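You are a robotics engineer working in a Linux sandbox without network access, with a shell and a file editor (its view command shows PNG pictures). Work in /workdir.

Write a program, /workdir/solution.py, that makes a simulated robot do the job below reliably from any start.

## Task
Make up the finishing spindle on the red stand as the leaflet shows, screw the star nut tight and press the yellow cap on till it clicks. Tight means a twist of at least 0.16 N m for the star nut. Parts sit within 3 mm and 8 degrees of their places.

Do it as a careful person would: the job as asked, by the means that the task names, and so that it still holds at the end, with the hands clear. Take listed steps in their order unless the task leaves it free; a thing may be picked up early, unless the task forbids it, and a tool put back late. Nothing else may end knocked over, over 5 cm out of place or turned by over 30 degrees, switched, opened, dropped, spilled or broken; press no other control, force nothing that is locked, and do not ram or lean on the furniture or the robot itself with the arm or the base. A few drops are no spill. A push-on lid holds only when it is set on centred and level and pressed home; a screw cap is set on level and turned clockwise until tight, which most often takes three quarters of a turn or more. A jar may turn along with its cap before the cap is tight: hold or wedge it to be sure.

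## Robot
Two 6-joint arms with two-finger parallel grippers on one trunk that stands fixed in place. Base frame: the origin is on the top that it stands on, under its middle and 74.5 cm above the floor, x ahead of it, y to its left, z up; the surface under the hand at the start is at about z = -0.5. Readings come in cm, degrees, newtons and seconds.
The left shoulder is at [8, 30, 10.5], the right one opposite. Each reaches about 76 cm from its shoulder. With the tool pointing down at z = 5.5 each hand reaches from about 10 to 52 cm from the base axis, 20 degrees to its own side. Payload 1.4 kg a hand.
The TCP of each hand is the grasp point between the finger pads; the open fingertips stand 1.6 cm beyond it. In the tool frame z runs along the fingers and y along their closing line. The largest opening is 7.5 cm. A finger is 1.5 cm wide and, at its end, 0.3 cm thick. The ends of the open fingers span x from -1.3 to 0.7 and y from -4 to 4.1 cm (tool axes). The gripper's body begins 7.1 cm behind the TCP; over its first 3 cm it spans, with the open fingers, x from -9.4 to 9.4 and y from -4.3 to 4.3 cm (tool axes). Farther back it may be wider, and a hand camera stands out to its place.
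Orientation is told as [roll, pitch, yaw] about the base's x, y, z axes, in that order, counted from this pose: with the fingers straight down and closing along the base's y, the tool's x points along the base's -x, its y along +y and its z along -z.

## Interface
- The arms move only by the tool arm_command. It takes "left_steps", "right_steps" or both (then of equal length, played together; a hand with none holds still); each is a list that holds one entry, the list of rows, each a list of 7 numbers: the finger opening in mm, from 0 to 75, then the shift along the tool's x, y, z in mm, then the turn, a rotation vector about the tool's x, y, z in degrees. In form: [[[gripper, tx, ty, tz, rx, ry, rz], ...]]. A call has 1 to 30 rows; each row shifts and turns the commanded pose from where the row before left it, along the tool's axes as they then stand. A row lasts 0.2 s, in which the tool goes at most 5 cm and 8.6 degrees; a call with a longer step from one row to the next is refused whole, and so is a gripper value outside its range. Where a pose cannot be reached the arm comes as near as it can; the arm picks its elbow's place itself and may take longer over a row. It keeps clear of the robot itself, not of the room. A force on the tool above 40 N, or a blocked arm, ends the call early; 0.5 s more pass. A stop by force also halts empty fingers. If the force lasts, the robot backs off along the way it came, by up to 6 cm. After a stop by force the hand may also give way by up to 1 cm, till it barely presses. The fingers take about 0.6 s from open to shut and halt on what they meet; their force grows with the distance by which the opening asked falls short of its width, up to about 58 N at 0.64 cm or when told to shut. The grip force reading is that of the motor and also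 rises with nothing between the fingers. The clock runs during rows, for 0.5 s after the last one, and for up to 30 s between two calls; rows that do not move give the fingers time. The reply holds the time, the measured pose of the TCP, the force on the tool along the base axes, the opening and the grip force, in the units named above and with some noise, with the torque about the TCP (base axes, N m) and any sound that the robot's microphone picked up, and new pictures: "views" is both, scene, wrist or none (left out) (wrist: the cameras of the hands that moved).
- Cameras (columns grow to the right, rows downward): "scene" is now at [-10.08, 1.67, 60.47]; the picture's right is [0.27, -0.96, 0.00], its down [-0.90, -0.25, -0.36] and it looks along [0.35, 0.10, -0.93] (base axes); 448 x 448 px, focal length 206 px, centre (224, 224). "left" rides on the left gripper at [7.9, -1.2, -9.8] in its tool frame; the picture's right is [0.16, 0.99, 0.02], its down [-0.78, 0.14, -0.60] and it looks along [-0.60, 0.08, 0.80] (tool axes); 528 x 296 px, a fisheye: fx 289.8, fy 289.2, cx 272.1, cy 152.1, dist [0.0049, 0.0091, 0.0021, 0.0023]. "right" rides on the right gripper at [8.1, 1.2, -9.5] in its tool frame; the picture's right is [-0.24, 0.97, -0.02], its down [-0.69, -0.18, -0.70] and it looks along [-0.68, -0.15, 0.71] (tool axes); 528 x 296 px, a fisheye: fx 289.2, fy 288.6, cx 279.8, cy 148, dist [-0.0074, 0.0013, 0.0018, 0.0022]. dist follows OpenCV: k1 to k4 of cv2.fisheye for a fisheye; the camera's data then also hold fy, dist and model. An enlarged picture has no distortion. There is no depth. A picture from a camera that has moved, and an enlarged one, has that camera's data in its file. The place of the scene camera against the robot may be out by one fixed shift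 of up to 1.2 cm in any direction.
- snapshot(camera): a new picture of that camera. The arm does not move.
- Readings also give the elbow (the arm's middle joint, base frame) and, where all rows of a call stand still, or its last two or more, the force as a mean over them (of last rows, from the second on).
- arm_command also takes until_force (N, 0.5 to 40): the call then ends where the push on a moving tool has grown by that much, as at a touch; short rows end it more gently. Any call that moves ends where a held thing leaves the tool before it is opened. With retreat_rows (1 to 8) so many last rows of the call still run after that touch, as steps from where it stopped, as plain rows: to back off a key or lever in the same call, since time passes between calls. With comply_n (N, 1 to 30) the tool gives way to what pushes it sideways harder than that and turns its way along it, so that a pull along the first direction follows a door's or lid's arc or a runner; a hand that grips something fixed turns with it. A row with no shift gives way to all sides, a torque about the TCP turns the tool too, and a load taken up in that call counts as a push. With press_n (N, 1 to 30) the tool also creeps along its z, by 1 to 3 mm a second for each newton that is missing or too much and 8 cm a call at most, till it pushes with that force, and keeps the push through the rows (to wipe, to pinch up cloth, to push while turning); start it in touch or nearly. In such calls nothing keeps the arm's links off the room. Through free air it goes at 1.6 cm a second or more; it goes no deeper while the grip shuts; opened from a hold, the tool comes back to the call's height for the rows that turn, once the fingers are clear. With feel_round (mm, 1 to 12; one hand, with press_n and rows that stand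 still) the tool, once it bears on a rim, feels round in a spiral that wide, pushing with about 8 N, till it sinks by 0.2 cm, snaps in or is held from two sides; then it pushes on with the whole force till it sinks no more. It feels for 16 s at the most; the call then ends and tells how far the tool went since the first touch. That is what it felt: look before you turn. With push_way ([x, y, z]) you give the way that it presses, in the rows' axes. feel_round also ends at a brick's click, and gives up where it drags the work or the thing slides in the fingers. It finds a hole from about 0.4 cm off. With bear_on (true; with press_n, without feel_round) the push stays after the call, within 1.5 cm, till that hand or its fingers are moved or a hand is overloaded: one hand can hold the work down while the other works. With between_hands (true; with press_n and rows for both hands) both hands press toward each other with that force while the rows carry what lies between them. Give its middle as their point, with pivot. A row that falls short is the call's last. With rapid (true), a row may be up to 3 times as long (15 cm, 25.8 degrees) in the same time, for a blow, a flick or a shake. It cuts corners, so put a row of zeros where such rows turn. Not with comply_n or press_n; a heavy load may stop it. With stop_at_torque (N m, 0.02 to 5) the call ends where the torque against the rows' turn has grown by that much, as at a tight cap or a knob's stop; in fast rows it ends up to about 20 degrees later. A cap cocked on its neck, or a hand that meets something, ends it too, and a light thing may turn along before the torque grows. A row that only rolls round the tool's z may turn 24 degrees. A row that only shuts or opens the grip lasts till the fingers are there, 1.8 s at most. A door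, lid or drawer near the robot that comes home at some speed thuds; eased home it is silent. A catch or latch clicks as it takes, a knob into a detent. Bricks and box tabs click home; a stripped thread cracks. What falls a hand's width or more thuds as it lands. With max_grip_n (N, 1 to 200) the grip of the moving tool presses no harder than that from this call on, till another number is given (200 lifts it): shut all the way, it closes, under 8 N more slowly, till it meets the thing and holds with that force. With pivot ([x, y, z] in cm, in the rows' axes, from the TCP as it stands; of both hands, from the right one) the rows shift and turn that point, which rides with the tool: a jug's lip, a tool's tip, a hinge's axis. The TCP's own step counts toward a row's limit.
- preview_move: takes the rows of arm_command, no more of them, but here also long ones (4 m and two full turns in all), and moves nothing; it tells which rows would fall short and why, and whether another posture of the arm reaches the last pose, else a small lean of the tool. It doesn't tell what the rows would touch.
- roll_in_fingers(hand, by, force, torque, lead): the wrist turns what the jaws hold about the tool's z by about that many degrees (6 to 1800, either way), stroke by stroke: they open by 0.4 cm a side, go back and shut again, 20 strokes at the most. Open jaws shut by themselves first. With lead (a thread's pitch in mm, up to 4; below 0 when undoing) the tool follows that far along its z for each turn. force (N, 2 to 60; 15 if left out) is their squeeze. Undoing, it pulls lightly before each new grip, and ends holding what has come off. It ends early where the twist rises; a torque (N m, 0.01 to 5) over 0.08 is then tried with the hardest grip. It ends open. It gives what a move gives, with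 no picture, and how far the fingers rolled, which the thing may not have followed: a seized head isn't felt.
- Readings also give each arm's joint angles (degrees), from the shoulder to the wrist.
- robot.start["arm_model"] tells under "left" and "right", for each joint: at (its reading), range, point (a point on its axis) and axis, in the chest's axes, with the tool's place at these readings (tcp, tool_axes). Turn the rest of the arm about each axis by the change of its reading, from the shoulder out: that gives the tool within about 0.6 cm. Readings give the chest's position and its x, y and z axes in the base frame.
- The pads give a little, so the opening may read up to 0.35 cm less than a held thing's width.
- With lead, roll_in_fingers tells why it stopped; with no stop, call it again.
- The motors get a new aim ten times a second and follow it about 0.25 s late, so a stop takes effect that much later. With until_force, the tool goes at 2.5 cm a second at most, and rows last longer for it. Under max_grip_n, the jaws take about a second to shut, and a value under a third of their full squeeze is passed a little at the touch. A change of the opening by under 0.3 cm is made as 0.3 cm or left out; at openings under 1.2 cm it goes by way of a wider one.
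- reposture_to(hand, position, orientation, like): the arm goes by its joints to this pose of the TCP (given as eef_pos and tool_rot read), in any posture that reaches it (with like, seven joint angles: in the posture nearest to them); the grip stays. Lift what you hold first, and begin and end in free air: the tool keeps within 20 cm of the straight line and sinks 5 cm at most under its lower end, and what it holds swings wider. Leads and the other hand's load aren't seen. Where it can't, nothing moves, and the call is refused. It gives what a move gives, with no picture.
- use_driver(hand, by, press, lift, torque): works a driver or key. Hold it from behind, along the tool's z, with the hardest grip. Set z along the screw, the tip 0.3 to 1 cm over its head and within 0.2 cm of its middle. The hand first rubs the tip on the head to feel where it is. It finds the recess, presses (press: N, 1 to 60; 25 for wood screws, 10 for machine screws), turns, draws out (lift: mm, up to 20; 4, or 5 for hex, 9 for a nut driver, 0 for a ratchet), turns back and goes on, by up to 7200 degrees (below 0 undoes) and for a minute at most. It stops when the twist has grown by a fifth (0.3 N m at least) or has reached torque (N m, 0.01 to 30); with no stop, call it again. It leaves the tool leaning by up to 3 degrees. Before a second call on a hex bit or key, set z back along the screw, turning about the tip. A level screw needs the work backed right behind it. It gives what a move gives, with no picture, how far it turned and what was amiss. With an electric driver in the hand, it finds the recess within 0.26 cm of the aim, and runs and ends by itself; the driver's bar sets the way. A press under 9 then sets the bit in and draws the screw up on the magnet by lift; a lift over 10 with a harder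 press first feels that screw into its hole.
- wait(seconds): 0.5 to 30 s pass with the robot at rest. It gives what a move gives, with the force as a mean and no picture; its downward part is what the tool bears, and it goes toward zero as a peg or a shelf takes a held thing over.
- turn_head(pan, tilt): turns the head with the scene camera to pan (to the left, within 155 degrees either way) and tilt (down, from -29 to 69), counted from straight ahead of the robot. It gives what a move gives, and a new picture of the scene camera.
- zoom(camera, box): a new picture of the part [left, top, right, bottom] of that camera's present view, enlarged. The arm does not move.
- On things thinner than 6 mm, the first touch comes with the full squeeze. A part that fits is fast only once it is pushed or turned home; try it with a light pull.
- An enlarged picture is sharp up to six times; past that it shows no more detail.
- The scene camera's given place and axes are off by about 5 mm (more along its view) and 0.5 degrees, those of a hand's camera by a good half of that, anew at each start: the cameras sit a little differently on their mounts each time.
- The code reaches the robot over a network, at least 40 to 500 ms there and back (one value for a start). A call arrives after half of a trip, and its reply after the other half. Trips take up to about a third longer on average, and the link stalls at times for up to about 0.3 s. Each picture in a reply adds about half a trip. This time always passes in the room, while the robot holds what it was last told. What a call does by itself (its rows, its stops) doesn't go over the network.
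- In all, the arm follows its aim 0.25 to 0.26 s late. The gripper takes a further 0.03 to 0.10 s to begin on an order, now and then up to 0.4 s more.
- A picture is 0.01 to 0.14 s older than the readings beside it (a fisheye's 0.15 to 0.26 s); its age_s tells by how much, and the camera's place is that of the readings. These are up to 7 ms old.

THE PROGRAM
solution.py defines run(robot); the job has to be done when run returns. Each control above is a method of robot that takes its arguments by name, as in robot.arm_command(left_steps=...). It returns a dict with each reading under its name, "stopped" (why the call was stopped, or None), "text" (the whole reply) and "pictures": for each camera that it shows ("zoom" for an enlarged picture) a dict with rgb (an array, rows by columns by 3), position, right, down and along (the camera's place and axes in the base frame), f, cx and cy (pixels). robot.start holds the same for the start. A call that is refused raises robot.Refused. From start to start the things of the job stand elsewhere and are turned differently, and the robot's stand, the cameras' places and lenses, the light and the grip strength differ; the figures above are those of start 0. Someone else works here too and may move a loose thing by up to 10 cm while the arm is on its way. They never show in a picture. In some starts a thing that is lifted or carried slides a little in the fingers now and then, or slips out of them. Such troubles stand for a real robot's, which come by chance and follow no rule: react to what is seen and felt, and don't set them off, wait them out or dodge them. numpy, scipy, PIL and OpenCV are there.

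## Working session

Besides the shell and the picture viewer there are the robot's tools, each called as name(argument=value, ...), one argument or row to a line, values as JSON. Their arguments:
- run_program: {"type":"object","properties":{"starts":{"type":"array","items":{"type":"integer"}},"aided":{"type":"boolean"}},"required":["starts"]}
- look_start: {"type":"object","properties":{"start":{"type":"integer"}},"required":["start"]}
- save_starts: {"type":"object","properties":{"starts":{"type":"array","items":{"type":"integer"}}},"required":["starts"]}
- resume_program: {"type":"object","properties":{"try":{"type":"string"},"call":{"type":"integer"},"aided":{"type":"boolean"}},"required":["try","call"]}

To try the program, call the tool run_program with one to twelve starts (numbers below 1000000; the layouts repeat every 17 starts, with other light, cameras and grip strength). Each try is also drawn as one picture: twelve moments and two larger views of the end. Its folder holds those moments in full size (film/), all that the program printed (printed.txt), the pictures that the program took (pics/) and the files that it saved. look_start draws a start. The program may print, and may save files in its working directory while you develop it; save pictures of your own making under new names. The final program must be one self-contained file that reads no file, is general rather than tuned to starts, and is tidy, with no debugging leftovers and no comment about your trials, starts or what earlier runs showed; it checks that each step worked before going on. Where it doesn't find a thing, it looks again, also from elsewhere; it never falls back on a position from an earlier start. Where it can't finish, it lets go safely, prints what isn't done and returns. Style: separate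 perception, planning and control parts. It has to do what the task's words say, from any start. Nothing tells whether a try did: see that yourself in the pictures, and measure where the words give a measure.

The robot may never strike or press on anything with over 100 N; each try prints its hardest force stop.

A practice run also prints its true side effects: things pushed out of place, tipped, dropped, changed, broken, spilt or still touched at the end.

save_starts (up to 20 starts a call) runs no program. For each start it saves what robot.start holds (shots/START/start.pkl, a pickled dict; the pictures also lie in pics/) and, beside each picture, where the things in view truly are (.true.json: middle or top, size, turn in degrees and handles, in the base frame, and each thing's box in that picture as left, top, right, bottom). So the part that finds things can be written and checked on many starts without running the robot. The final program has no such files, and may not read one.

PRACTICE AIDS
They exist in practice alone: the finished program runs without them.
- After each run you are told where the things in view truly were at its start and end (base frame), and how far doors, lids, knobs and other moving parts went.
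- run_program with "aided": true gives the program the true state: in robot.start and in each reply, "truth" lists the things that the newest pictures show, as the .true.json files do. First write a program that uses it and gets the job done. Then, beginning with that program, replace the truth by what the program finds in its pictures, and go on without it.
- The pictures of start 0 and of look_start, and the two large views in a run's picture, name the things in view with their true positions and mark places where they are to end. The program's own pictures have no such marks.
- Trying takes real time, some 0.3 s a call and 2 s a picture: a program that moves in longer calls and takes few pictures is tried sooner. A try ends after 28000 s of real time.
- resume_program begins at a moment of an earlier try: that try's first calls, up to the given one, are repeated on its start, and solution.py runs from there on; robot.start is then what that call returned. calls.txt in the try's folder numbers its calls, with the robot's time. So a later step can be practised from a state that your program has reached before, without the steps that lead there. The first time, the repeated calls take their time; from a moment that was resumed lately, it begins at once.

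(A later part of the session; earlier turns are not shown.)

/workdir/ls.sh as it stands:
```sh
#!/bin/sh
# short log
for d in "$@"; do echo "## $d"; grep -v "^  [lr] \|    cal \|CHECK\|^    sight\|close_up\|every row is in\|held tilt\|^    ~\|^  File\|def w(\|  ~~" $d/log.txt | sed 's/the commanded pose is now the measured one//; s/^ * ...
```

```bash
cd /workdir && cat dev/e_world.py dev/f_sight.py dev/f_survey.py dev/z_dev.py dev/x5.py
```

```text
# ======================================================================================
# Perception: what is known of the bench, and of the robot's own errors
# ======================================================================================


@dataclass(eq=False)
class Part:
    kind: Kind
    pose: Pose
    turn_known: bool = False

    def overlaps(self, other):
        return np.linalg.norm((self.pose.p - other.pose.p)[:2]) < 0.85 * (self.kind.radius + other.kind.radius)


@dataclass
class World:
    """The stand's x axis points at a corner of its shaft. Stand and parts share one scale."""

    stand: Pose
    scale: float
    leaflet: Sighting = None
    loose: list = field(default_factory=list)
    stack: list = field(default_factory=list)
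    last_place: np.ndarray = None

    @property
    def table(self):
        return self.stand.p[2]

    @property
    def tip(self):
        return self.stand.p + TIP * self.scale * UP

    @property
    def seat(self):
        """Where the next part comes to rest."""
        return self.stand.p + (COLLAR + sum(kind.height for kind in self.stack)) * self.scale * UP

    def forget(self, part):
        self.loose.remove(part)
        self.last_place = part.pose.p

    def behind_leaflet(self, point, eye):
        a, b = self.leaflet.pose.inverse()([point, eye]) / self.leaflet.scale
        x, y, _ = a + (b - a) * a[2] / (a[2] - b[2])
        return a[2] * b[2] < 0 and abs(x) < 0.5 and 0 < y < LEAFLET_SIZE[1]

    def hides(self, point, eye):
        """Whether the leaflet or the stack lies in the line of sight."""
        z = COLLAR
        for kind in self.stack:
            z += kind.height
            share = (self.table + z * self.scale - point[2]) / (eye[2] - point[2])
            if 0.1 < share < 1 and np.linalg.norm((point + share * (eye - point) - self.stand.p)[:2]) < kind.radius:
                return True
        return self.behind_leaflet(point, eye)

    def vacant(self, place, radius):
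        gaps = [np.linalg.norm(place - part.pose.p) - part.kind.radius for part in self.loose]
        return min(gaps + [np.linalg.norm(place - self.stand.p) - 12]) > radius and not self.behind_leaflet(place, self.tip)

    def relative(self, point):
        return (point - self.stand.p) / self.scale

    def correct(self, stand, scale):
        """Adopt a better place and size of the stand; all that was found relative to it goes along."""
        for thing in self.loose + [self.leaflet]:
            thing.pose = Pose(stand.p + scale * self.relative(thing.pose.p), thing.pose.R)
        self.leaflet.scale *= scale / self.scale
        self.stand, self.scale = stand, scale


class Calibration:
    """Reconciles the hand cameras' sightings with the scene camera's.

    Unknown are the stand's place, turn and scale, and for each arm the offsets of its joints and their sag.
    """

    SPREAD = np.array([5, 5, 1, 1.5, 0.1] + 2 * [2.5, 2, 2.5, 2.5, 2.5, 2.5, 0.8, 0.8, 0.8])
    ON_TABLE = np.array([0.45, 0.45, 0.1, 0.6, 0.6, np.inf])
    ON_SHAFT = np.array([0.08, 0.08, 0.08, 1.0, 1.0, 1.5])
    ON_STACK = np.array([0.08, 0.08, 0.12, 1.0, 1.0, np.inf])

    def __init__(self, world, scene_camera):
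        self.world = world
        self.begin(scene_camera)

    def begin(self, scene_camera):
        """Start out from the stand as the scene camera saw it from this place."""
        world = self.world
        self.scene_camera, self.scene_relative = scene_camera, world.relative(scene_camera)
        self.prior = np.concatenate([world.stand.p, [world.stand.yaw, world.scale], np.zeros(18)])
        self.values = self.prior.copy()
        self.records = {hand: [] for hand in HANDS}

    def scene_shift(self, values=None):
        values = self.values if values is None else values
        return values[:3] + values[4] * self.scene_relative - self.scene_camera

    def joint_error(self, hand, q, values=None):
        """True less read joint angles."""
        own = (self.values if values is None else values)[5:].reshape(2, 9)[HANDS.index(hand)]
        leans = np.sin(np.radians(np.cumsum(q[..., 1:4], -1)))
        loads = leans @ np.array([[0.7, 0, 0], [0.5, 0.8, 0], [0.2, 0.3, 1]])
        return own[:6] + (loads * own[6:]) @ np.eye(6)[1:4]

    def misfit(self, values):
        rows = []
        for hand in (hand for hand in HANDS if self.records[hand]):
            q, eye, sight, axes, landmark, spread = map(np.array, zip(*self.records[hand]))
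            *_, tcp, R = ARMS[hand].chain(q + self.joint_error(hand, q, values))
            place = tcp + np.einsum("nij,nj->ni", R, eye + values[4] * sight) - values[:3] - values[4] * landmark
            axes = R @ axes
            spin = wrap(bearing(axes[..., 0]) - values[3], 60)
            rows.append(np.column_stack([place, np.degrees(axes[:, :2, 2]), spin]) / spread)
        return np.concatenate([(values - self.prior) / self.SPREAD, self.scene_shift(values) / 0.8, *np.vstack(rows)])

    def learn(self, hand, q, eye, seen, landmark, spread):
        """Take in a sighting (seen, and the eye that saw it, in the tool frame) at the read joint angles q."""
        sight = (seen.p - eye) / self.world.scale
        self.records[hand].append((q, eye, sight, seen.R, self.world.relative(landmark), spread))
        for round_ in range(5):
            misfit = self.misfit(self.values)
            weight = 1 / np.sqrt(1 + (misfit / 3) ** 2 * (round_ > 0))
            weight[:len(self.prior) + 3] = 1
            slopes = np.column_stack([(self.misfit(self.values + 1e-3 * step) - misfit) / 1e-3
                                      for step in np.diag(self.SPREAD)])
            self.values -= self.SPREAD * np.linalg.lstsq(slopes * weight[:, None], misfit * weight, rcond=None)[0]
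        self.world.correct(Pose(self.values[:3].copy(), turn(2, self.values[3])), self.values[4])


# ======================================================================================
# Perception: close views from a hand's camera
# ======================================================================================


def sight_fingers(view, opening):
    guess = Sighting(fingers_shape(opening), Pose(np.zeros(3)), 1.0)
    edges = Edges(view, blur=0.8)
    found = best_of([refine(edges.slid(near, 0.7), [edges], [0.3, 0.3, 0.3, 0, 0, 0, 0])
                     for near in variations(guess, view, depths=(-1, -0.5, 0, 0.5, 1))])
    return found if found.support > 0.45 else guess


def sight_close(view, guess, doubt, spins=(0,), screens=()):
    """A thing that stands upright within about doubt (cm) of the guess."""
    depths = np.linspace(-doubt, doubt, 2 * int(doubt / 0.6) + 1 + 2 * (doubt < 0.6))
    leans = (-4, 0, 4) if doubt > 2 else (0,)
    freedom = [1, 1, 1, 0.5 + doubt, 0.5 + doubt, 4, 0]
    return search(view, variations(guess, view, depths, leans, leans, spins), doubt + 0.5, freedom, screens)


def sight_bore(view, wheel):
    """The wheel, spun about its axis until its six-sided bore fits the picture."""
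    edges = [Edges(view, blur=0.8)]
    bores = variations(replace(wheel, shape=BORE), view, spins=range(-30, 30, 6))
    bore = best_of([refine(guess, edges, [0.05, 0.05, 0.05, 0, 0, 5, 0], (3, 2, 1.5)) for guess in bores])
    return wheel.nudged([0, 0, 0, *(wrap(bore.pose.yaw - wheel.pose.yaw) * wheel.pose.axis), 0])


def sight_held(view, guess):
    """A part in the fingers, where it may have slid or swivelled."""
    spins = (-12, 0, 12) if guess.shape is NUT.shape else (0,)
    guesses = variations(guess, view, (-1, -0.5, 0, 0.5, 1), range(-16, 17, 4), spins=spins)
    return search(view, guesses, 1.5, [1, 1, 1, 4, 4, 4, 0])


# ======================================================================================
# Perception: the bench from the head camera
# ======================================================================================

TABLE_HEIGHT = -0.5
ON_THE_TABLE = [1, 1, 0.05, 0.2, 0.2, 6, 0.005]


def colour_at(view, points):
    return np.median(Edges.sample(view.rgb, np.clip(view.project(points), 0, view.size - 1)), 0) + 4.0


def colour_gap(a, b):
    """How unlike two colours are; a difference in hue counts more than one in brightness."""
    ratio = np.log(np.add(a, 0.7) / np.add(b, 0.7))
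    return float(np.hypot(ratio.mean(), 4 * ratio.std()))


def red_patches(view):
    """Places on the table, within the arms' reach, of red patches about as large as the stand's plate."""
    tone = cv2.blur(view.rgb.astype(np.float32), (3, 3)) + 5
    tone /= np.median(tone, (0, 1))
    labels, count = ndimage.label(tone[..., 0] > 1.6 * tone[..., 1:].max(2))
    patches = []
    for label in np.flatnonzero(np.bincount(labels.ravel())[1:] > 60) + 1:
        points = view.on_level(np.argwhere(labels == label)[:, ::-1], TABLE_HEIGHT + 1)
        (x, y), sides, _ = cv2.minAreaRect(points[:, :2].astype(np.float32))
        if np.hypot(x, y) < 65 and 5 < min(sides) and max(sides) < 24:
            patches.append((np.abs(np.array(sides) - 12.5).sum(), x, y))
    return [np.array([x, y, TABLE_HEIGHT]) for _, x, y in sorted(patches)]


def sight_stand(view, place):
    guesses = [Sighting(STAND, Pose(place, turn(2, yaw)), scale) for yaw in range(0, 90, 6) for scale in (0.92, 0.98, 1.04)]
    freedom, edges = [1, 1, 0.15, 0.3, 0.3, 5, 0.04], [Edges(view)]
    found = search(view, guesses, 3, freedom, level=True)
    return best_of([refine(found.nudged([0, 0, 0, 0, 0, yaw, 0]), edges, freedom) for yaw in (0, 90)])


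def leaflet_guesses(view, stand):
    """Bright boards with a dark title that lean back behind the stand and face it, best first."""
    around, away, skew, width = (a.ravel() for a in np.meshgrid(
        np.arange(-135, 136, 3), np.arange(14, 36, 1.5), np.arange(-45, 46, 5), np.arange(36, 49, 3)))
    origins = stand + away[:, None] * heading(around)
    axes = turn(2, around + skew - 90) @ turn(0, LEAFLET_SLOPE)
    grey = np.log(view.rgb.min(2).astype(np.float32) + 10)
    paper = cv2.GaussianBlur(cv2.morphologyEx(grey, cv2.MORPH_CLOSE, np.ones((5, 5))), (0, 0), 1)
    ink = paper - cv2.GaussianBlur(grey, (0, 0), 1.5)

    def read(image, shares):
        pixels = view.project(origins[:, None] + width[:, None, None] * (on_leaflet(shares) @ axes.swapaxes(1, 2)))
        return np.where(view.shows(pixels), Edges.sample(image, pixels), np.nan)

    steps = np.linspace(0.08, 0.92, 6)
    border = np.array([place for share in steps for place in [(share, 0), (share, 1), (0, share), (1, share)]])
    inward = 0.022 * ((border == 0) * 1.0 - (border == 1))
    signs = np.hstack([read(paper, border + inward) - read(paper, border - inward),
                       read(ink, np.array([(0.65 * share, 0.05) for share in steps])) - 0.15])
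    scores = np.nansum(np.clip(signs, -0.1, 0.25), 1)
    guesses = []
    for _ in range(24):
        i = scores.argmax()
        guesses.append(Sighting(LEAFLET, Pose(origins[i], axes[i]), width[i]))
        scores[np.linalg.norm(origins - origins[i], axis=1) < 2] = -np.inf
    return guesses


def page_corners(leaflet):
    return leaflet.pose(on_leaflet(np.array([[0, 0], [1, 0], [1, 1], [0, 1]])) * leaflet.scale)


def sight_leaflet(view, guesses):
    freedom = [2, 2, 0.1, 0.7, 0.7, 5, 0.05]
    coarse, fine = [Edges(view.halved())], [Edges(view)]
    return best_of([refine(refine(guess, coarse, freedom, (8, 6, 4, 3, 2)), fine, freedom) for guess in guesses])


def panel_colour(view, leaflet, step, boxes):
    """The colour, relative to the paper's, within boxes that are given as shares of a step's panel."""
    row, column = divmod(step - 1, 4)
    corner, size = [PANEL_COLUMNS[column], PANEL_ROWS[row]], [np.diff(PANEL_COLUMNS)[0], np.diff(PANEL_ROWS)[0]]

    def colour(areas):
        shares = np.array([(across, down) for left, top, right, bottom in areas
                           for across in np.linspace(left, right, 12) for down in np.linspace(top, bottom, 12)])
        return colour_at(view, leaflet.pose(on_leaflet(corner + shares * size) * leaflet.scale))

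    return colour(boxes) / colour([(0.08, 0.45, 0.25, 0.7), (0.75, 0.45, 0.92, 0.7)])


def read_leaflet(view, leaflet):
    """The parts in the order shown. A spacer is told by its icon, a wheel by its face in the panel that follows."""

    def matched(printed, steps, boxes):
        seen = [panel_colour(view, leaflet, step, boxes) for step in steps]
        return min(itertools.permutations(printed), key=lambda kinds: sum(
            colour_gap(colour, printed[kind]) ** 2 for kind, colour in zip(kinds, seen)))

    wheels = matched({DRUM: (0.87, 0.88, 0.9), BRISTLE: (0.33, 0.33, 0.33), MOP: (0.9, 0.88, 0.82)},
                     (4, 6, 8), [(0.24, 0.88, 0.31, 0.96), (0.69, 0.88, 0.76, 0.96)])
    spacers = matched({SHORT_SPACER: (0.6, 0.44, 0.23), LONG_SPACER: (0.17, 0.24, 0.46)},
                      (4, 6), [(0.87, 0.07, 0.95, 0.14)])
    return [FLANGE, wheels[0], spacers[0], wheels[1], spacers[1], wheels[2], FLANGE, NUT, CAP]


def likeness(view, kind, sighting, grey):
    """How well a sighting fits a kind of part: by its edges, and by the colour of its face against the mat's grey."""
    if grey is None:
        return sighting.support
    face = sighting.pose(lifted(polygon(kind.face[0], 24), kind.face[1]) * sighting.scale)
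    return sighting.support - 0.6 * max(colour_gap(colour_at(view, face) / grey, kind.colour) - 0.3, 0)


def upright_guesses(kind, place, scale, step):
    return [Sighting(kind.shape, Pose(place, turn(2, yaw)), scale) for yaw in range(0, 60, step if kind.six_sided else 60)]


def grid(middle, count, step=10.0):
    steps = (np.arange(count) - (count - 1) / 2) * step
    return middle + np.array([(x, y, 0) for x in steps for y in steps])


def spot_parts(view, kinds, cells, scale, grey):
    """Whatever looks like one of these kinds of part, around a grid of places on the table: (likeness, part)."""
    coarse, fine, spotted = Edges(view.halved()), Edges(view), []
    for kind in kinds:
        edges = coarse if kind in WHEELS else fine
        rough = [best_of([edges.slid(guess, 6, level=True) for guess in upright_guesses(kind, cell, scale, 15 if kind is NUT else 60)])
                 for cell in cells]
        for found in sorted(rough, key=lambda found: -found.support)[:6]:
            found = refine(found, [fine], ON_THE_TABLE, (3, 2, 1.5))
            if view.shows(view.project(found.pose.p), kind.radius * view.pixels_per_cm(found.pose.p) / 2):
                spotted.append((likeness(view, kind, found, grey), Part(kind, found.pose)))
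    return spotted


def sight_loose(view, kind, place, scale, reach):
    return search(view, upright_guesses(kind, place, scale, 10), reach, ON_THE_TABLE, level=True)


def clutter(edges, place, radius, grey):
    """Near zero where a round patch of the table shows the bare mat."""
    points = place + np.vstack([lifted(polygon(r, int(12 * r)), 0) for r in np.arange(0.5, radius, 0.3)])
    pixels = edges.view.project(points)
    busy = np.linalg.norm(edges.sample(edges.grain, pixels), axis=1) > 0.6
    return 10 * np.mean(busy | ~edges.view.shows(pixels)) + colour_gap(colour_at(edges.view, points) / grey, np.ones(3))


def sight_on_spindle(view, kind, world):
    """The likeliest sighting of a part anywhere on the spindle above the stack."""
    edges = Edges(view)
    heights = np.arange(-0.3, world.tip[2] - world.seat[2] + 0.5, 0.15)
    rough = [edges.slid(guess, 0.5) for height in heights
             for guess in upright_guesses(kind, world.seat + height * UP, world.scale, 10 if kind is NUT else 60)]
    return refine(best_of(rough), [edges], [0.3, 0.3, 0.3, 2, 2, 6, 0])


def distinct(spotted):
    """Of spotted parts that would overlap, the likeliest. Wheels come first, since a hub looks like a flange."""
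    kept = []
    for score, part in sorted(spotted, key=lambda entry: -entry[0] - (entry[1].kind in WHEELS and entry[0] > 0.4)):
        if not any(part.overlaps(other) for _, other in kept):
            kept.append((score, part))
    return kept


# ---- dev hooks
import pickle, time, os, traceback
np.set_printoptions(precision=2,suppress=True,linewidth=200)
DEV={'n':0,'calls':0,'rec':[],'link':None}
def log(*a):
    with open('log.txt','a') as f: f.write(' '.join(str(round(x,2) if isinstance(x,float) else x) for x in a)+'\n')
START=int(os.getcwd().split('start')[-1]) if 'start' in os.getcwd() else -1
def hook(owner,name):
    def deco(fn):
        d=globals() if owner is None else None;orig=d[name] if d else getattr(owner,name)
        def w(*a,**k): return fn(orig,*a,**k)
        d.__setitem__(name,w) if d else setattr(owner,name,w)
    return deco
@hook(Link,'call')
def _(o,s,c,**k):
    DEV['link']=s;r=o(s,c,**k);DEV['calls']+=1
    x=[x for x in r['text'].split('\n') if not x.startswith(('left_','right_','clock','chest','head','left joints','right joints'))]
    if x and c not in('zoom','snapshot','turn_head'): log('    <',DEV['calls'],c,*x)
    return r
def show(a,tag):
    log('  %s %s #%d t%.0f'%(a.hand[0],tag,DEV['calls'],a.link.readings['clock']),a.pose.p,'miss',a.miss,'g',a.reading('grip_width'),'lag',a.order-a.motors(),''.join('-0+'[int(x)+1] for x in a.side),*(('F',a.reading('contact_force'),'M',a.reading('moment')) if DEV.get('F') else ()))
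for _n in ('move','swing','settle','grip'):
    @hook(Arm,_n)
    def _(o,s,*a,_n=_n,**k):
        r=o(s,*a,**k);show(s,_n);return r
@hook(None,'search')
def _(o,view,guesses,*a,**k):
    s=o(view,guesses,*a,**k);DEV['n']+=1;g=guesses[len(guesses)//2];im=view.rgb.copy()
    for u,v in Edges(view).trace(s)[1]: cv2.circle(im,(int(u+.5),int(v+.5)),1,(0,255,0),-1)
    cv2.imwrite('s%03d.jpg'%DEV['n'],im[...,::-1])
    log('    sight',DEV['n'],'#%d'%DEV['calls'],'off',s.pose.p-g.pose.p,'lean',np.degrees(s.pose.axis[:2]),'yaw %.1f (%.1f) sup %.2f'%(s.pose.yaw,wrap(s.pose.yaw-g.pose.yaw),s.support))
    DEV['rec'].append(dict(n=DEV['n'],call=DEV['calls'],cam=(view.pose.p,view.pose.R),guess=(g.pose.p,g.pose.R),found=(s.pose.p,s.pose.R),scale=s.scale,sup=s.support,by=[f.name for f in traceback.extract_stack()][-6:]))
    return s
@hook(Calibration,'learn')
def _(o,s,*a): o(s,*a);log('    cal',s.values[:4],'%.3f'%s.values[4],s.values[5:].reshape(2,-1)[HANDS.index(a[0])])
@hook(Fitter,'see_held')
def _(o,s):
    g=o(s);log('    held tilt %.1f twist %.1f'%(g.tilt,wrap(g.twist,60)),'tip',g.tool(FINGERTIP),'roll %.1f'%np.degrees(g.tool.R[2,1]));return g
@hook(Surveyor,'close_up')
def _(o,s,p,*a):
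    r=o(s,p,*a);log('   close_up',p.kind.name,p.pose.p,'yaw %.0f like %.2f'%(p.pose.yaw%60,r));return r
@hook(Surveyor,'height_on_spindle')
def _(o,s,k,e):
    r=o(s,k,e);log('   on_spindle',k.name,r);return r
@hook(None,'sight_on_spindle')
def _(o,view,k,w):
    s=o(view,k,w);im=view.rgb.copy();DEV['n']+=1
    for u,v in Edges(view).trace(s)[1]: cv2.circle(im,(int(u+.5),int(v+.5)),1,(0,255,0),-1)
    cv2.imwrite('s%03d.jpg'%DEV['n'],im[...,::-1]);log('    sight',DEV['n'],'on spindle',s.pose.p-w.seat,'lean',np.degrees(s.pose.axis[:2]),'sup %.2f'%s.support);dump((view,k,w),'on%03d.pkl'%DEV['n']);return s
@hook(Job,'best_pick')
def _(o,s,p,m):
    r=o(s,p,m);log('   best_pick',m,*([r[0],r[1].arm.hand,r[2].pose.p,'tilt',r[3].tilt,'az',r[4]] if r[1] else []));return r
@hook(Job,'fit')
def _(o,s,k):
    log('=====',k.name,'t%.0f'%DEV['link'].readings['clock']);checkpoint(s);return o(s,k)
@hook(Fitter,'twist')
def _(o,s,*a):
    DEV['F']=True;r=o(s,*a);log('   TWIST',r);return r
@hook(Arm,'press')
def _(o,s,p,n): o(s,p,n);show(s,'press %d'%n)
def print(*a): log('PRINT',*a)
def tr(name,near=None):
    r=DEV['link'].call('snapshot',camera='scene');ts=[t for t in r.get('truth',[]) if name in t['name']]
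    if not ts:
        for h in HANDS: ts+=[t for t in DEV['link'].call('snapshot',camera=h).get('truth',[]) if name in t['name']]
    t=max(ts,key=lambda t:t['centre'][2]) if ts else None
    log('      T',*([t['centre'],t['yaw'],t['tilt'],t['foot_top_z']] if t else []));return t
def _table():
    t={id(v):k for k,v in globals().items() if isinstance(v,(type,Kind,Shape))};t[id(DEV['link'])]='@link';return t
def dump(obj,name):
    t=_table()
    class P(pickle.Pickler):
        def persistent_id(s,o): return t.get(id(o))
    P(open(name,'wb')).dump(obj)
def undump(name,link):
    class U(pickle.Unpickler):
        def persistent_load(s,k): return link if k=='@link' else globals()[k]
    return U(open(name,'rb')).load()
def checkpoint(obj): dump(obj,'ck%d.pkl'%DEV['calls']);log('CHECKPOINT',DEV['calls']);pickle.dump(DEV['rec'],open('sights.pkl','wb'))
def run(robot):
    try:
        j=Job(robot);w=j.world;log(w.stand.p,w.stand.yaw,w.scale,w.leaflet.pose.p,w.leaflet.support,[k.name[:3] for k in j.order],[f.arm.hand for f in j.fitters])
        j.surveyor.search(j.order);log('MISSING',[k.name for k in j.surveyor.missing(j.order)],'t',DEV['link'].readings['clock'])
        j.make_room()
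        for k in j.order: j.fit(k)
        checkpoint(j);log('DONE')
    except Exception: log(traceback.format_exc())
```

```bash
cd /workdir && cat dev/a_geometry.py dev/c_shapes.py; cat dev/d_util.py dev/d_p1.py dev/d_p3.py dev/d_s3.py
```

```text
import copy
import itertools
from contextlib import contextmanager, suppress
from dataclasses import dataclass, field, replace

import cv2
import numpy as np
from scipy import ndimage
from scipy.sparse.csgraph import shortest_path
from scipy.spatial import ConvexHull
from scipy.spatial.transform import Rotation

# ======================================================================================
# Geometry (cm and degrees, base frame)
# ======================================================================================

UP = np.array([0.0, 0.0, 1.0])
TOOL_DOWN = np.diag([-1.0, 1.0, -1.0])
HANDS = ("left", "right")


def unit(v):
    return v / np.maximum(np.linalg.norm(v, axis=-1, keepdims=True), 1e-12)


def wrap(angle, period=360.0):
    return (angle + period / 2) % period - period / 2


def turn(axis, degrees):
    """Rotation matrices about the x (0), y (1) or z (2) axis."""
    a = np.radians(np.asarray(degrees, float))
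    i, j = (axis + 1) % 3, (axis + 2) % 3
    m = np.zeros(a.shape + (3, 3))
    m[..., axis, axis] = 1
    m[..., i, i] = m[..., j, j] = np.cos(a)
    m[..., j, i] = np.sin(a)
    m[..., i, j] = -np.sin(a)
    return m


def from_rotvec(degrees):
    return cv2.Rodrigues(np.radians(np.asarray(degrees, float)))[0]


def to_rotvec(matrix):
    return Rotation.from_matrix(matrix).as_rotvec(degrees=True)


def angle_between(a, b):
    return float(np.degrees(np.arccos(np.clip(unit(a) @ unit(b), -1, 1))))


def bearing(v):
    return np.degrees(np.arctan2(v[..., 1], v[..., 0]))


def heading(degrees):
    a = np.radians(np.asarray(degrees, float))
    return np.stack([np.cos(a), np.sin(a), np.zeros_like(a)], -1)


@dataclass
class Pose:
    p: np.ndarray
    R: np.ndarray = field(default_factory=lambda: np.eye(3))

    def __call__(self, points):
        return np.asarray(points) @ self.R.T + self.p

    def __matmul__(self, other):
        return Pose(self(other.p), self.R @ other.R)

    def inverse(self):
        return Pose(-self.R.T @ self.p, self.R.T)

    def shifted(self, shift):
        return Pose(self.p + shift, self.R)

    def turned(self, rotvec, about):
        R = from_rotvec(rotvec)
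        return Pose(about + R @ (self.p - about), R @ self.R)

    def towards(self, other, share):
        R = self.R @ from_rotvec(share * to_rotvec(self.R.T @ other.R))
        return Pose(self.p + share * (other.p - self.p), R)

    def steps_to(self, other, length, angle):
        count = 1 + int(max(np.linalg.norm(other.p - self.p) / length,
                            np.linalg.norm(to_rotvec(self.R.T @ other.R)) / angle))
        return [self.towards(other, (i + 1) / count) for i in range(count)]

    @property
    def yaw(self):
        return float(bearing(self.R[:, 0]))

    @property
    def axis(self):
        return self.R[:, 2]


class Kinematics:
    """One arm in closed form. Joints: swing, shoulder, elbow, wrist pitch, wrist yaw, roll."""

    SHOULDER_OUT, SHOULDER_UP = 2.0, 10.5
    UPPER, FORE, FORE_KINK, WRIST = 26.4, 25.224, 13.76, 7.4
    TCP_FROM_WRIST = np.array([4.4, 0.0, 16.63])

    def __init__(self, hand):
        side = 1 if hand == "left" else -1
        self.base = np.array([6.0, 30.0 * side, 0.0])
        swing = (-173, 148) if hand == "left" else (-148, 173)
        self.low = np.array([swing[0], -88, 18, -88, -88, -118.0])
        self.high = np.array([swing[1], 118, 175, 88, 88, 118.0])

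    def joints(self, p, R):
        """Joint angles for tool poses; NaN where the wrist is out of reach."""
        wrist = p - R @ self.TCP_FROM_WRIST - self.base
        swing = bearing(wrist)
        m = turn(2, -swing) @ R
        pitch = np.arctan2(m[..., 0, 2], m[..., 2, 2])
        yaw = np.degrees(np.arcsin(np.clip(-m[..., 1, 2], -1, 1)))
        roll = np.degrees(np.arctan2(m[..., 1, 0], m[..., 1, 1]))
        out = np.hypot(wrist[..., 0], wrist[..., 1]) - self.SHOULDER_OUT - self.WRIST * np.sin(pitch)
        up = wrist[..., 2] - self.SHOULDER_UP - self.WRIST * np.cos(pitch)
        cosine = (out ** 2 + up ** 2 - self.UPPER ** 2 - self.FORE ** 2) / (2 * self.UPPER * self.FORE)
        bend = np.arccos(np.where(np.abs(cosine) <= 1, cosine, np.nan))
        shoulder = np.degrees(
            np.arctan2(out, up) - np.arctan2(self.FORE * np.sin(bend), self.UPPER + self.FORE * np.cos(bend)))
        elbow = np.degrees(bend) + self.FORE_KINK
        return np.stack([swing, shoulder, elbow, wrap(np.degrees(pitch) - shoulder - elbow), yaw, roll], -1)

    def along(self, poses):
        return self.joints(np.array([pose.p for pose in poses]), np.array([pose.R for pose in poses]))

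    def margin(self, q):
        """Degrees left to the nearest joint limit."""
        return np.nan_to_num(np.minimum(q - self.low, self.high - q).min(-1), nan=-90.0)

    def chain(self, q):
        """Shoulder, elbow, wrist pitch joint, wrist centre, TCP and the tool's axes."""
        out = heading(q[..., 0])

        def link(degrees):
            a = np.radians(degrees)[..., None]
            return out * np.sin(a) + UP * np.cos(a)

        pitch = q[..., 1] + q[..., 2] + q[..., 3]
        shoulder = self.base + self.SHOULDER_OUT * out + self.SHOULDER_UP * UP
        elbow = shoulder + self.UPPER * link(q[..., 1])
        knuckle = elbow + self.FORE * link(q[..., 1] + q[..., 2] - self.FORE_KINK)
        wrist = knuckle + self.WRIST * link(pitch)
        R = turn(2, q[..., 0]) @ turn(1, pitch) @ turn(0, q[..., 4]) @ turn(2, q[..., 5])
        return shoulder, elbow, knuckle, wrist, wrist + R @ self.TCP_FROM_WRIST, R

    def pose(self, q):
        return Pose(*self.chain(q)[4:])

    def torques(self, q, point, force, moment=(0.0, 0.0, 0.0)):
        """Joint torques (N m) with which the hand exerts a force at a point, and a moment."""
        shoulder, elbow, knuckle, wrist, _, R = self.chain(q)
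        across = heading(q[0] + 90)
        axes = np.array([UP, across, across, across, unit(np.cross(across, R[:, 2])), R[:, 2]])
        levers = (point - np.array([self.base, shoulder, elbow, knuckle, wrist, wrist])) / 100
        return (axes * (np.cross(levers, force) + moment)).sum(1)


ARMS = {hand: Kinematics(hand) for hand in HANDS}


def hand_axes(azimuth, tilt):
    """Tool axes with a level closing line and the fingers leaning by tilt towards azimuth."""
    return turn(2, azimuth) @ turn(1, -np.asarray(tilt, float)) @ TOOL_DOWN


class View:
    """A picture with its camera."""

    def __init__(self, picture):
        self.rgb = picture["rgb"]
        axes = np.column_stack([picture["right"], picture["down"], picture["along"]])
        u, _, vt = np.linalg.svd(axes)
        self.pose = Pose(np.array(picture["position"], float), u @ vt)
        self.f = np.array([picture["f"], picture.get("fy", picture["f"])], float)
        self.centre = np.array([picture["cx"], picture["cy"]], float) - 0.5
        self.dist = picture["dist"] if picture.get("model") == "fisheye" else None
        self.size = np.array(self.rgb.shape[1::-1])

    def seen_from(self, pose):
        view = copy.copy(self)
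        view.pose = pose
        return view

    def halved(self):
        view = copy.copy(self)
        view.size, view.f, view.centre = self.size // 2, self.f / 2, (self.centre - 0.5) / 2
        view.rgb = cv2.resize(self.rgb, tuple(view.size), interpolation=cv2.INTER_AREA)
        return view

    def _bent(self, angle):
        return angle * (1 + sum(k * angle ** (2 * i + 2) for i, k in enumerate(self.dist)))

    def project(self, points):
        c = (np.asarray(points, float) - self.pose.p) @ self.pose.R
        if self.dist is None:
            return c[..., :2] / np.maximum(c[..., 2:], 1e-3) * self.f + self.centre
        angle = np.arctan2(np.linalg.norm(c[..., :2], axis=-1, keepdims=True), c[..., 2:])
        return unit(c[..., :2]) * self._bent(angle) * self.f + self.centre

    def rays(self, pixels):
        m = (np.asarray(pixels, float) - self.centre) / self.f
        if self.dist is None:
            return unit(np.concatenate([m, np.ones_like(m[..., :1])], -1)) @ self.pose.R.T
        angle = bent = np.linalg.norm(m, axis=-1, keepdims=True)
        for _ in range(5):
            angle = angle + bent - self._bent(angle)
        return np.concatenate([unit(m) * np.sin(angle), np.cos(angle)], -1) @ self.pose.R.T

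    def on_level(self, pixels, z):
        rays = self.rays(pixels)
        return self.pose.p + rays * (z - self.pose.p[2]) / np.minimum(rays[..., 2:], -1e-3)

    def shows(self, pixels, border=0):
        return np.all((pixels >= border) & (pixels <= self.size - 1 - border), axis=-1)

    def pixels_per_cm(self, point):
        return self.f[0] / max((point - self.pose.p) @ self.pose.axis, 1e-3)



def ring_shape(radius, height):
    shape = Shape().barrel(radius, 0, radius, height, 4)
    return shape.circle(radius, 0, 48).circle(radius, height, 48).circle(1.0, height, 28)


def wheel_shape(radius, face):
    shape = Shape().barrel(radius, 0.3, radius, 1.9, 6).barrel(radius, 1.9, face, 2.2).barrel(2.39, 2.2, 2.39, 3.8, 8)
    shape.circle(radius, 0.3, 64).circle(radius, 1.9, 64).circle(face, 2.22, 64)
    return shape.circle(2.39, 2.2, 48).circle(2.39, 3.8, 64).loop(polygon(1.01, 6), 3.8, 6)


def nut_shape():
    shape = Shape().barrel(1.3, 0, 1.3, 2.0).circle(0.6, 2.0, 20)
    for angle in range(0, 360, 60):
        at, arc = 1.72 * heading(angle)[:2], (angle - 105, angle + 105)
        shape.barrel(0.635, 0.7, 0.635, 2.0, 4, at).circle(0.635, 2.0, 10, at, arc).circle(0.635, 0.7, 10, at, arc)
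    return shape


def cap_shape():
    shape = Shape().barrel(1.1, 0, 1.1, 1.6, 8).barrel(1.1, 1.6, 0.7, 2.0)
    return shape.circle(1.1, 0, 32).circle(1.1, 1.6, 32).circle(0.7, 2.0, 24)


def shaft_shape(length):
    """The six-sided shaft with its thread. The origin is the tip."""
    wide, narrow = polygon(0.985, 6), polygon(0.64, 6)
    shape = Shape().block(wide, -length, wide, -3.93, 24).loop(wide, -3.93, 5).block(wide, -3.93, narrow, -3.44, 4)
    shape.barrel(0.59, -3.44, 0.59, -0.2, 20).barrel(0.59, -0.2, 0.5, 0)
    return shape.circle(0.59, -3.44, 24).circle(0.59, -0.2, 24).circle(0.5, 0, 32)


def stand_shape():
    wide, top = polygon(6.5 * 2 ** 0.5, 4, 45), polygon(6.1 * 2 ** 0.5, 4, 45)
    shape = Shape().block(wide, 0.4, wide, 0.95).block(wide, 0.95, top, 1.4)
    shape.loop(wide, 0.5, 16).loop(wide, 0.95, 16).loop(top, 1.4, 16)
    for at in polygon(5 * 2 ** 0.5, 4, 45):
        bolt = polygon(0.7, 6, 30, at)
        shape.block(bolt, 1.4, bolt, 1.85).loop(bolt, 1.4, 2).loop(bolt, 1.85, 2)
    shape.barrel(4.0, 1.4, 2.6, 2.6).circle(4.0, 1.4, 32).circle(2.6, 2.6, 32)
    shape.barrel(1.8, 2.6, 1.8, COLLAR).circle(1.8, 2.6, 32).circle(1.8, COLLAR, 32)
    return shape.add(shaft_shape(TIP - COLLAR), TIP)


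def spindle_shape(stack):
    """The upper end of the spindle with what of the stack reaches up to it. The origin is the tip."""
    shape, z = shaft_shape(12), COLLAR - TIP
    for kind in stack:
        if z > -11:
            shape.add(kind.shape, z)
        z += kind.height
    return shape


def fingers_shape(opening):
    """The outline of both fingers as the hand's camera sees it, in the tool frame."""
    corners = np.array([[0.59, 2.03, -4.19], [0.59, 0.77, -1.2], [0.58, 0.56, 0.02], [0.59, 0.28, 1.55],
                        [0.52, 0.02, 1.58], [-0.59, 0.0, 1.47], [-3.1, 0.09, -1.28]]) + [0, opening / 2, 0]
    shape = Shape()
    for finger in (corners, corners * [1, -1, 1]):
        for a, b, count in zip(finger, finger[1:], (14, 10, 10, 4, 8, 14)):
            shape.line(a, b, count)
    return shape


def leaflet_shape():
    """The leaflet's border and the lines between its panels, one unit wide, from the middle of its lower edge."""
    shape = Shape().loop(on_leaflet(np.array([[0, 0], [1, 0], [1, 1], [0, 1]]))[:, :2], 0, 40)
    for across in PANEL_COLUMNS[1:-1]:
        shape.line(*on_leaflet(np.array([[across, PANEL_ROWS[0]], [across, PANEL_ROWS[-1]]])), 20)
    for down in PANEL_ROWS[:-1]:
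        shape.line(*on_leaflet(np.array([[PANEL_COLUMNS[0], down], [PANEL_COLUMNS[-1], down]])), 20)
    return shape


def on_leaflet(shares):
    """Points in the leaflet's frame for shares of the page's width and height, counted from its upper left corner."""
    return np.stack([shares[..., 0] - 0.5, 1 - shares[..., 1], 0 * shares[..., 0]], -1) * LEAFLET_SIZE


@dataclass(frozen=True, eq=False)
class Kind:
    """A kind of part at nominal size, with its origin in the middle of its underside.

    At face (radius, height) it has its colour, relative to the mat's grey.
    It is gripped across grip_radius, with the fingers' lowest corner at fingertip, best with them leaning by tilt.
    """

    name: str
    shape: Shape
    radius: float
    height: float
    face: tuple
    colour: tuple
    grip_radius: float
    fingertip: tuple
    tilt: float
    force: float = 45

    @property
    def six_sided(self):
        return self is NUT or self in WHEELS


COLLAR, TIP = 3.0, 23.1
FLANGE = Kind("flange", ring_shape(2.59, 0.8), 2.6, 0.8, (1.8, 0.8), (1.4, 1.4, 1.4), 2.6, (-0.15, 0, 0.05), 36)
SHORT_SPACER = Kind("short spacer", ring_shape(1.69, 1.4), 1.7, 1.4, (1.35, 1.4), (1.5, 1.25, 0.55), 1.7, (-0.2, 0, 0.1), 36)
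LONG_SPACER = Kind("long spacer", ring_shape(1.69, 2.2), 1.7, 2.2, (1.35, 2.2), (0.4, 0.65, 1.3), 1.7, (-0.2, 0, 0.5), 36)
DRUM = Kind("scouring drum", wheel_shape(5.0, 4.6), 5.0, 3.8, (3.9, 2.2), (1.6, 1.6, 1.7), 2.1, (-0.2, 0, 2.35), 36)
BRISTLE = Kind("bristle wheel", wheel_shape(5.95, 5.7), 6.0, 3.8, (4.6, 2.2), (0.3, 0.25, 0.25), 2.1, (-0.2, 0, 2.35), 36)
MOP = Kind("calico mop", wheel_shape(5.63, 5.3), 5.6, 3.8, (4.3, 2.2), (1.5, 1.5, 1.35), 2.1, (-0.2, 0, 2.35), 36)
NUT = Kind("star nut", nut_shape(), 2.4, 2.0, (1.1, 2.0), (0.33, 0.33, 0.35), 2.1, (0.0, 0, 0.2), 32)
CAP = Kind("thread cap", cap_shape(), 1.1, 2.0, (0.5, 2.0), (1.55, 1.3, 0.4), 1.1, (-0.2, 0, 0.35), 26, 15)
WHEELS, SPACERS = (DRUM, BRISTLE, MOP), (SHORT_SPACER, LONG_SPACER)
STAND, BORE = stand_shape(), Shape().loop(polygon(1.01, 6), 3.8, 8)
LEAFLET_SIZE = np.array([1.0, 0.714, 0.0])
LEAFLET_SLOPE = 60.0
PANEL_COLUMNS, PANEL_ROWS = np.linspace(0.02, 0.98, 5), np.linspace(0.1, 0.98, 4)
LEAFLET = leaflet_shape()
import pickle,glob,cv2,numpy as np
from PIL import Image
def sets(): return sorted(glob.glob('/workdir/runs/008*')+glob.glob('/workdir/runs/009*'),key=lambda d:int(d.split('start')[1]))
def load(d): return pickle.load(open(d+'/rec.pkl','rb'))
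def sheet(ims,out,cols=4,size=None,labels=None):
    if size: ims=[cv2.resize(i,(size,int(size*i.shape[0]/i.shape[1])),interpolation=cv2.INTER_AREA if i.shape[1]>size else cv2.INTER_CUBIC) for i in ims]
    w=max(i.shape[1] for i in ims);h=max(i.shape[0] for i in ims)
    m=np.zeros((h*((len(ims)+cols-1)//cols),w*cols,3),np.uint8)
    for k,i in enumerate(ims):
        i=np.ascontiguousarray(i if i.ndim==3 else np.dstack([i]*3)).copy()
        if labels: cv2.putText(i,str(labels[k]),(2,12),0,.45,(0,255,0),1)
        m[(k//cols)*h:(k//cols)*h+i.shape[0],(k%cols)*w:(k%cols)*w+i.shape[1]]=i
    Image.fromarray(m).save('/workdir/pics/'+out)
def draw(e,s,im=None,k=1,col=(0,255,0)):
    im=cv2.resize(e.view.rgb,None,fx=k,fy=k,interpolation=cv2.INTER_CUBIC) if im is None else im
    for u,v in e.trace(s)[1]: cv2.circle(im,(int(round((u+.5)*k-.5)),int(round((v+.5)*k-.5))),1 if k>1 else 0,col,-1)
    return im
def crop(e,s,size=300,pad=1.25,extra=()):
    px=e.trace(s)[1]
    if len(px)==0: return cv2.resize(e.view.rgb,(size,size))
    c=(px.min(0)+px.max(0))/2;h=max((px.max(0)-px.min(0)).max()/2*pad,8);k=size/(2*h)
    M=np.array([[k,0,size/2-k*c[0]],[0,k,size/2-k*c[1]]])
    im=cv2.warpAffine(e.view.rgb,M,(size,size),flags=cv2.INTER_CUBIC)
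    im=(255*(im/255.)**0.7).astype(np.uint8)
    for t,col in [(x,(255,0,255)) for x in extra]+[(s,(0,255,0))]:
        for u,v in e.trace(t)[1]@M[:,:2].T+M[:,2]:
            if 0<=u<size-1 and 0<=v<size-1: im[int(v):int(v)+2,int(u):int(u)+2]=col
    return im
def lib(*names):
    import sys,types
    m=types.ModuleType('sol');sys.modules['sol']=m
    exec(compile(''.join(open('/workdir/dev/'+n).read() for n in names),'sol','exec'),m.__dict__)
    return {k:v for k,v in m.__dict__.items() if not k.startswith('__')}
from d_util import *
import time
globals().update(lib('a_geometry.py','b_fitting.py','c_shapes.py','e_world.py','f_sight.py','f_survey.py','g_planning.py'))
np.set_printoptions(precision=1,suppress=True,linewidth=200,floatmode='fixed')
S=pickle.load(open('s1.pkl','rb'));K=[FLANGE,DRUM,SHORT_SPACER,BRISTLE,LONG_SPACER,MOP,FLANGE,NUT,CAP]
def world(d):
    D=load(d);s=S[d];w=World(Pose(s[0],s[1]),s[2],Sighting(LEAFLET,Pose(s[3],s[4]),s[5]))
    w.loose=[Part(k,Pose(np.array(t['centre'][:2]+[s[0][2]]),turn(2,t['yaw']+30*(k in WHEELS)))) for t in D['truth'] for k in set(K) if k.name in t['name']]
    return w
if __name__=='__main__':
  for d in sets()[:16]:
    w=world(d);out=[]
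    for k in K:
        o=[(c,g,az,p,h) for p in w.loose if p.kind is k for h in HANDS[:1 if d.endswith('start0') else 2] for pl in [Planner(w,h,None,p)] for c,g,az in pl.picks(p,pl.mounting)[:1]]
        if o:
            c,g,az,p,h=min(o,key=lambda x:x[0]);w.loose.remove(p);pl=Planner(w,h);m=pl.mounting(g)
            out.append('%s:%s%.0f/t%.0f'%(k.name[:2],h[0].upper(),c,g.tilt)+('/g%.1f'%pl.lowering(g,m[1])[2] if k not in(NUT,CAP) and pl.lowering(g,m[1])[2]>1.3 else ''))
        else: out.append(k.name[:2]+(':NONE' if any(p.kind is k for p in w.loose) else ':?'))
        if k is NUT:
            for h in HANDS:
              for t in (20,32,44):
                pl=Planner(w,h);az=pl.azimuths(w.tip,5);c=pl.mounting_costs(Grasp.leaning(NUT,w.scale,t),az);out.append('%d'%(5*(c<15).sum()))
        w.stack.append(k)
    print(d.split('start')[1],*out)
from d_p1 import *
for d in sets()[:16]:
    w=world(d);out=[]
    for k in K:
        H=HANDS[:1 if d.endswith('start0') else 2]
        o,o2=([(c,g,az,p,h) for p in w.loose if p.kind is k for h in H for pl in [Planner(w,h,None,p)] for c,g,az in pl.picks(p,m)[:1]] for m in (True,False))
        a,b=(min(x,key=lambda x:x[0]) if x else None for x in (o,o2))
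        f=lambda a:'%s%.0f/t%.0f'%(a[4][0].upper(),a[0],a[1].tilt) if a else 'NONE'
        out.append(k.name[:2]+':'+f(a)+('['+f(b)+']' if not a or a[0]>12 else ''))
        if b: w.loose.remove((a or b)[3])
        w.stack.append(k)
    print(d.split('start')[1],*out)
from d_util import *
import time
from multiprocessing import Pool
cv2.setNumThreads(1)
globals().update(lib('a_geometry.py','b_fitting.py','c_shapes.py','e_world.py','f_sight.py','f_survey.py'))
np.set_printoptions(precision=1,suppress=True,linewidth=200,floatmode='fixed')
S=pickle.load(open('s1.pkl','rb'));KS=[FLANGE,SHORT_SPACER,LONG_SPACER,DRUM,BRISTLE,MOP,NUT,CAP]
def one(d):
    D=load(d);r=D['rec'];V=lambda t,i=0:View([x for x in r if x['tag']==t][i]['pic']);s=S[d];t0=time.time()
    order=''.join(k.name.split()[0][:2] for k in read_leaflet(V('leaf1'),Sighting(LEAFLET,Pose(s[3],s[4]),s[5]))[1:6])
    grey=colour_at(V('head',-1),s[0]+lifted(polygon(12,60),0));sp=[];views={}
    for x in r:
        if x['tag']=='tile1':
            v=View(x['pic']);n=spot_parts(v,KS,s[0][2],s[2],grey);sp+=n;views.update({id(p):v for _,p in n})
    out=[];bad=[];T=[t for t in D['truth'] if any(k.name in t['name'] for k in KS)];ims=[]
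    for sc,p in distinct(sp):
        m=[t for t in T if p.kind.name in t['name'] and np.linalg.norm(p.pose.p[:2]-t['centre'][:2])<5]
        if m:T.remove(m[0]);out.append('%s%.0f'%(p.kind.name[:2],100*sc))
        elif sc>.3:
            bad.append('%s%.0f%s'%(p.kind.name[:2],100*sc,p.pose.p[:2].round().astype(int)))
            if sc>.42: ims.append((crop(Edges(views[id(p)]),Sighting(p.kind.shape,p.pose,s[2]),150,2),d.split('start')[1]+bad[-1][:4]))
    return ' '.join([d.split('start')[1],order,*out,'MISS',*[t['name']+str(t['centre'][:2]) for t in T],'| FALSE',str(len(bad)),*bad[:4],'t%.0f'%(time.time()-t0)]),ims
R=Pool(2).map(one,sets())
for t,_ in R:print(t)
I=[i for _,x in R for i in x][:48];sheet([i for i,_ in I],'m.png',8,None,[l for _,l in I])
```

```bash
cd /workdir && sed -i 's/grep -v "^  \[lr\] /grep -v "preview_move\\|^  [lr] /' ls.sh && sed -i 's/; done$/ | cut -c1-900; done/' ls.sh && cat ls.sh && ls runs/031_start16 | head -30 && ls runs/031_start16/pics | tail -30 | tr '\n' ' ' && grep preview runs/031_start0/log.txt | cut -c1-330 | head -4; grep -n "out of reach" runs/031_start5/log.txt | cut -c1-330
```

```text
#!/bin/sh
# short log
for d in "$@"; do echo "## $d"; grep -v "preview_move\|^  [lr] \|    cal \|CHECK\|^    sight\|close_up\|every row is in\|held tilt\|^    ~\|^  File\|def w(\|  ~~" $d/log.txt | sed 's/the commanded pose is now the measured one//; s/^ *//' | cut -c1-150 | awk '/^=====/{printf "\n%s ",$0;next}{printf "| %s ",$0}END{print ""}' | sed 's/best_pick True/bp/g; s/on_spindle [a-z ]*/on /g; s/arm_command //g' | cut -c1-900; done
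calls.txt
ck130.pkl
ck186.pkl
ck242.pkl
ck276.pkl
ck36.pkl
ck85.pkl
film
film.png
log.txt
on025.pkl
on029.pkl
on037.pkl
on050.pkl
on055.pkl
on063.pkl
on072.pkl
on073.pkl
on074.pkl
on075.pkl
on076.pkl
on077.pkl
on078.pkl
pics
printed.txt
s001.jpg
s002.jpg
s003.jpg
s004.jpg
s005.jpg
679_scene.json 679_scene.png 680_zoom.json 680_zoom.png 681_scene.json 681_scene.png 682_zoom.json 682_zoom.png 683_scene.json 683_scene.png 684_zoom.json 684_zoom.png 685_zoom.json 685_zoom.png 686_scene.json 686_scene.png 687_zoom.json 687_zoom.png 688_zoom.json 688_zoom.png 691_zoom.json 691_zoom.png 699_zoom.json 699_zoom.png 706_zoom.json 706_zoom.png 711_scene.json 711_scene.png 712_zoom.json 712_zoom.png     < 35 preview_move every row is in reach
    < 83 preview_move left hand would fall short: row 1, 2, 3, 4 (row 1: joint 4 at its end (1 is at the shoulder); short by 40.1 cm and 142.0 degrees; no clear posture reaches the last pose from here; it does with the tool turned by [12.0, 1.0, -10.0] degrees about the base axes)
    < 84 preview_move left hand would fall short: row 1, 2, 3, 4 (row 1: joint 4 at its end (1 is at the shoulder); short by 40.0 cm and 142.0 degrees; another posture of the arm reaches the last pose)
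    < 85 preview_move left hand would fall short: row 1, 2, 3, 4 (row 1: joint 4 at its end (1 is at the shoulder); short by 40.1 cm and 142.0 degrees; no clear posture reaches the last pose from here; it does with the tool turned by [11.0, 1.0, -10.0] degrees about the base axes)
315:    < 265 arm_command left hand out of reach, approached as far as the arm can: row 1 (row 1: the arm would meet the robot's body; short by 0.8 cm and 0.0 degrees)
316:PRINT Trouble: the left arm did not finish a move: out of reach.
330:    < 278 arm_command left hand out of reach, approached as far as the arm can: row 1 (row 1: the arm would meet the robot's body; short by 0.4 cm and 0.0 degrees)
331:PRINT Trouble: the left arm did not finish a move: out of reach.
```

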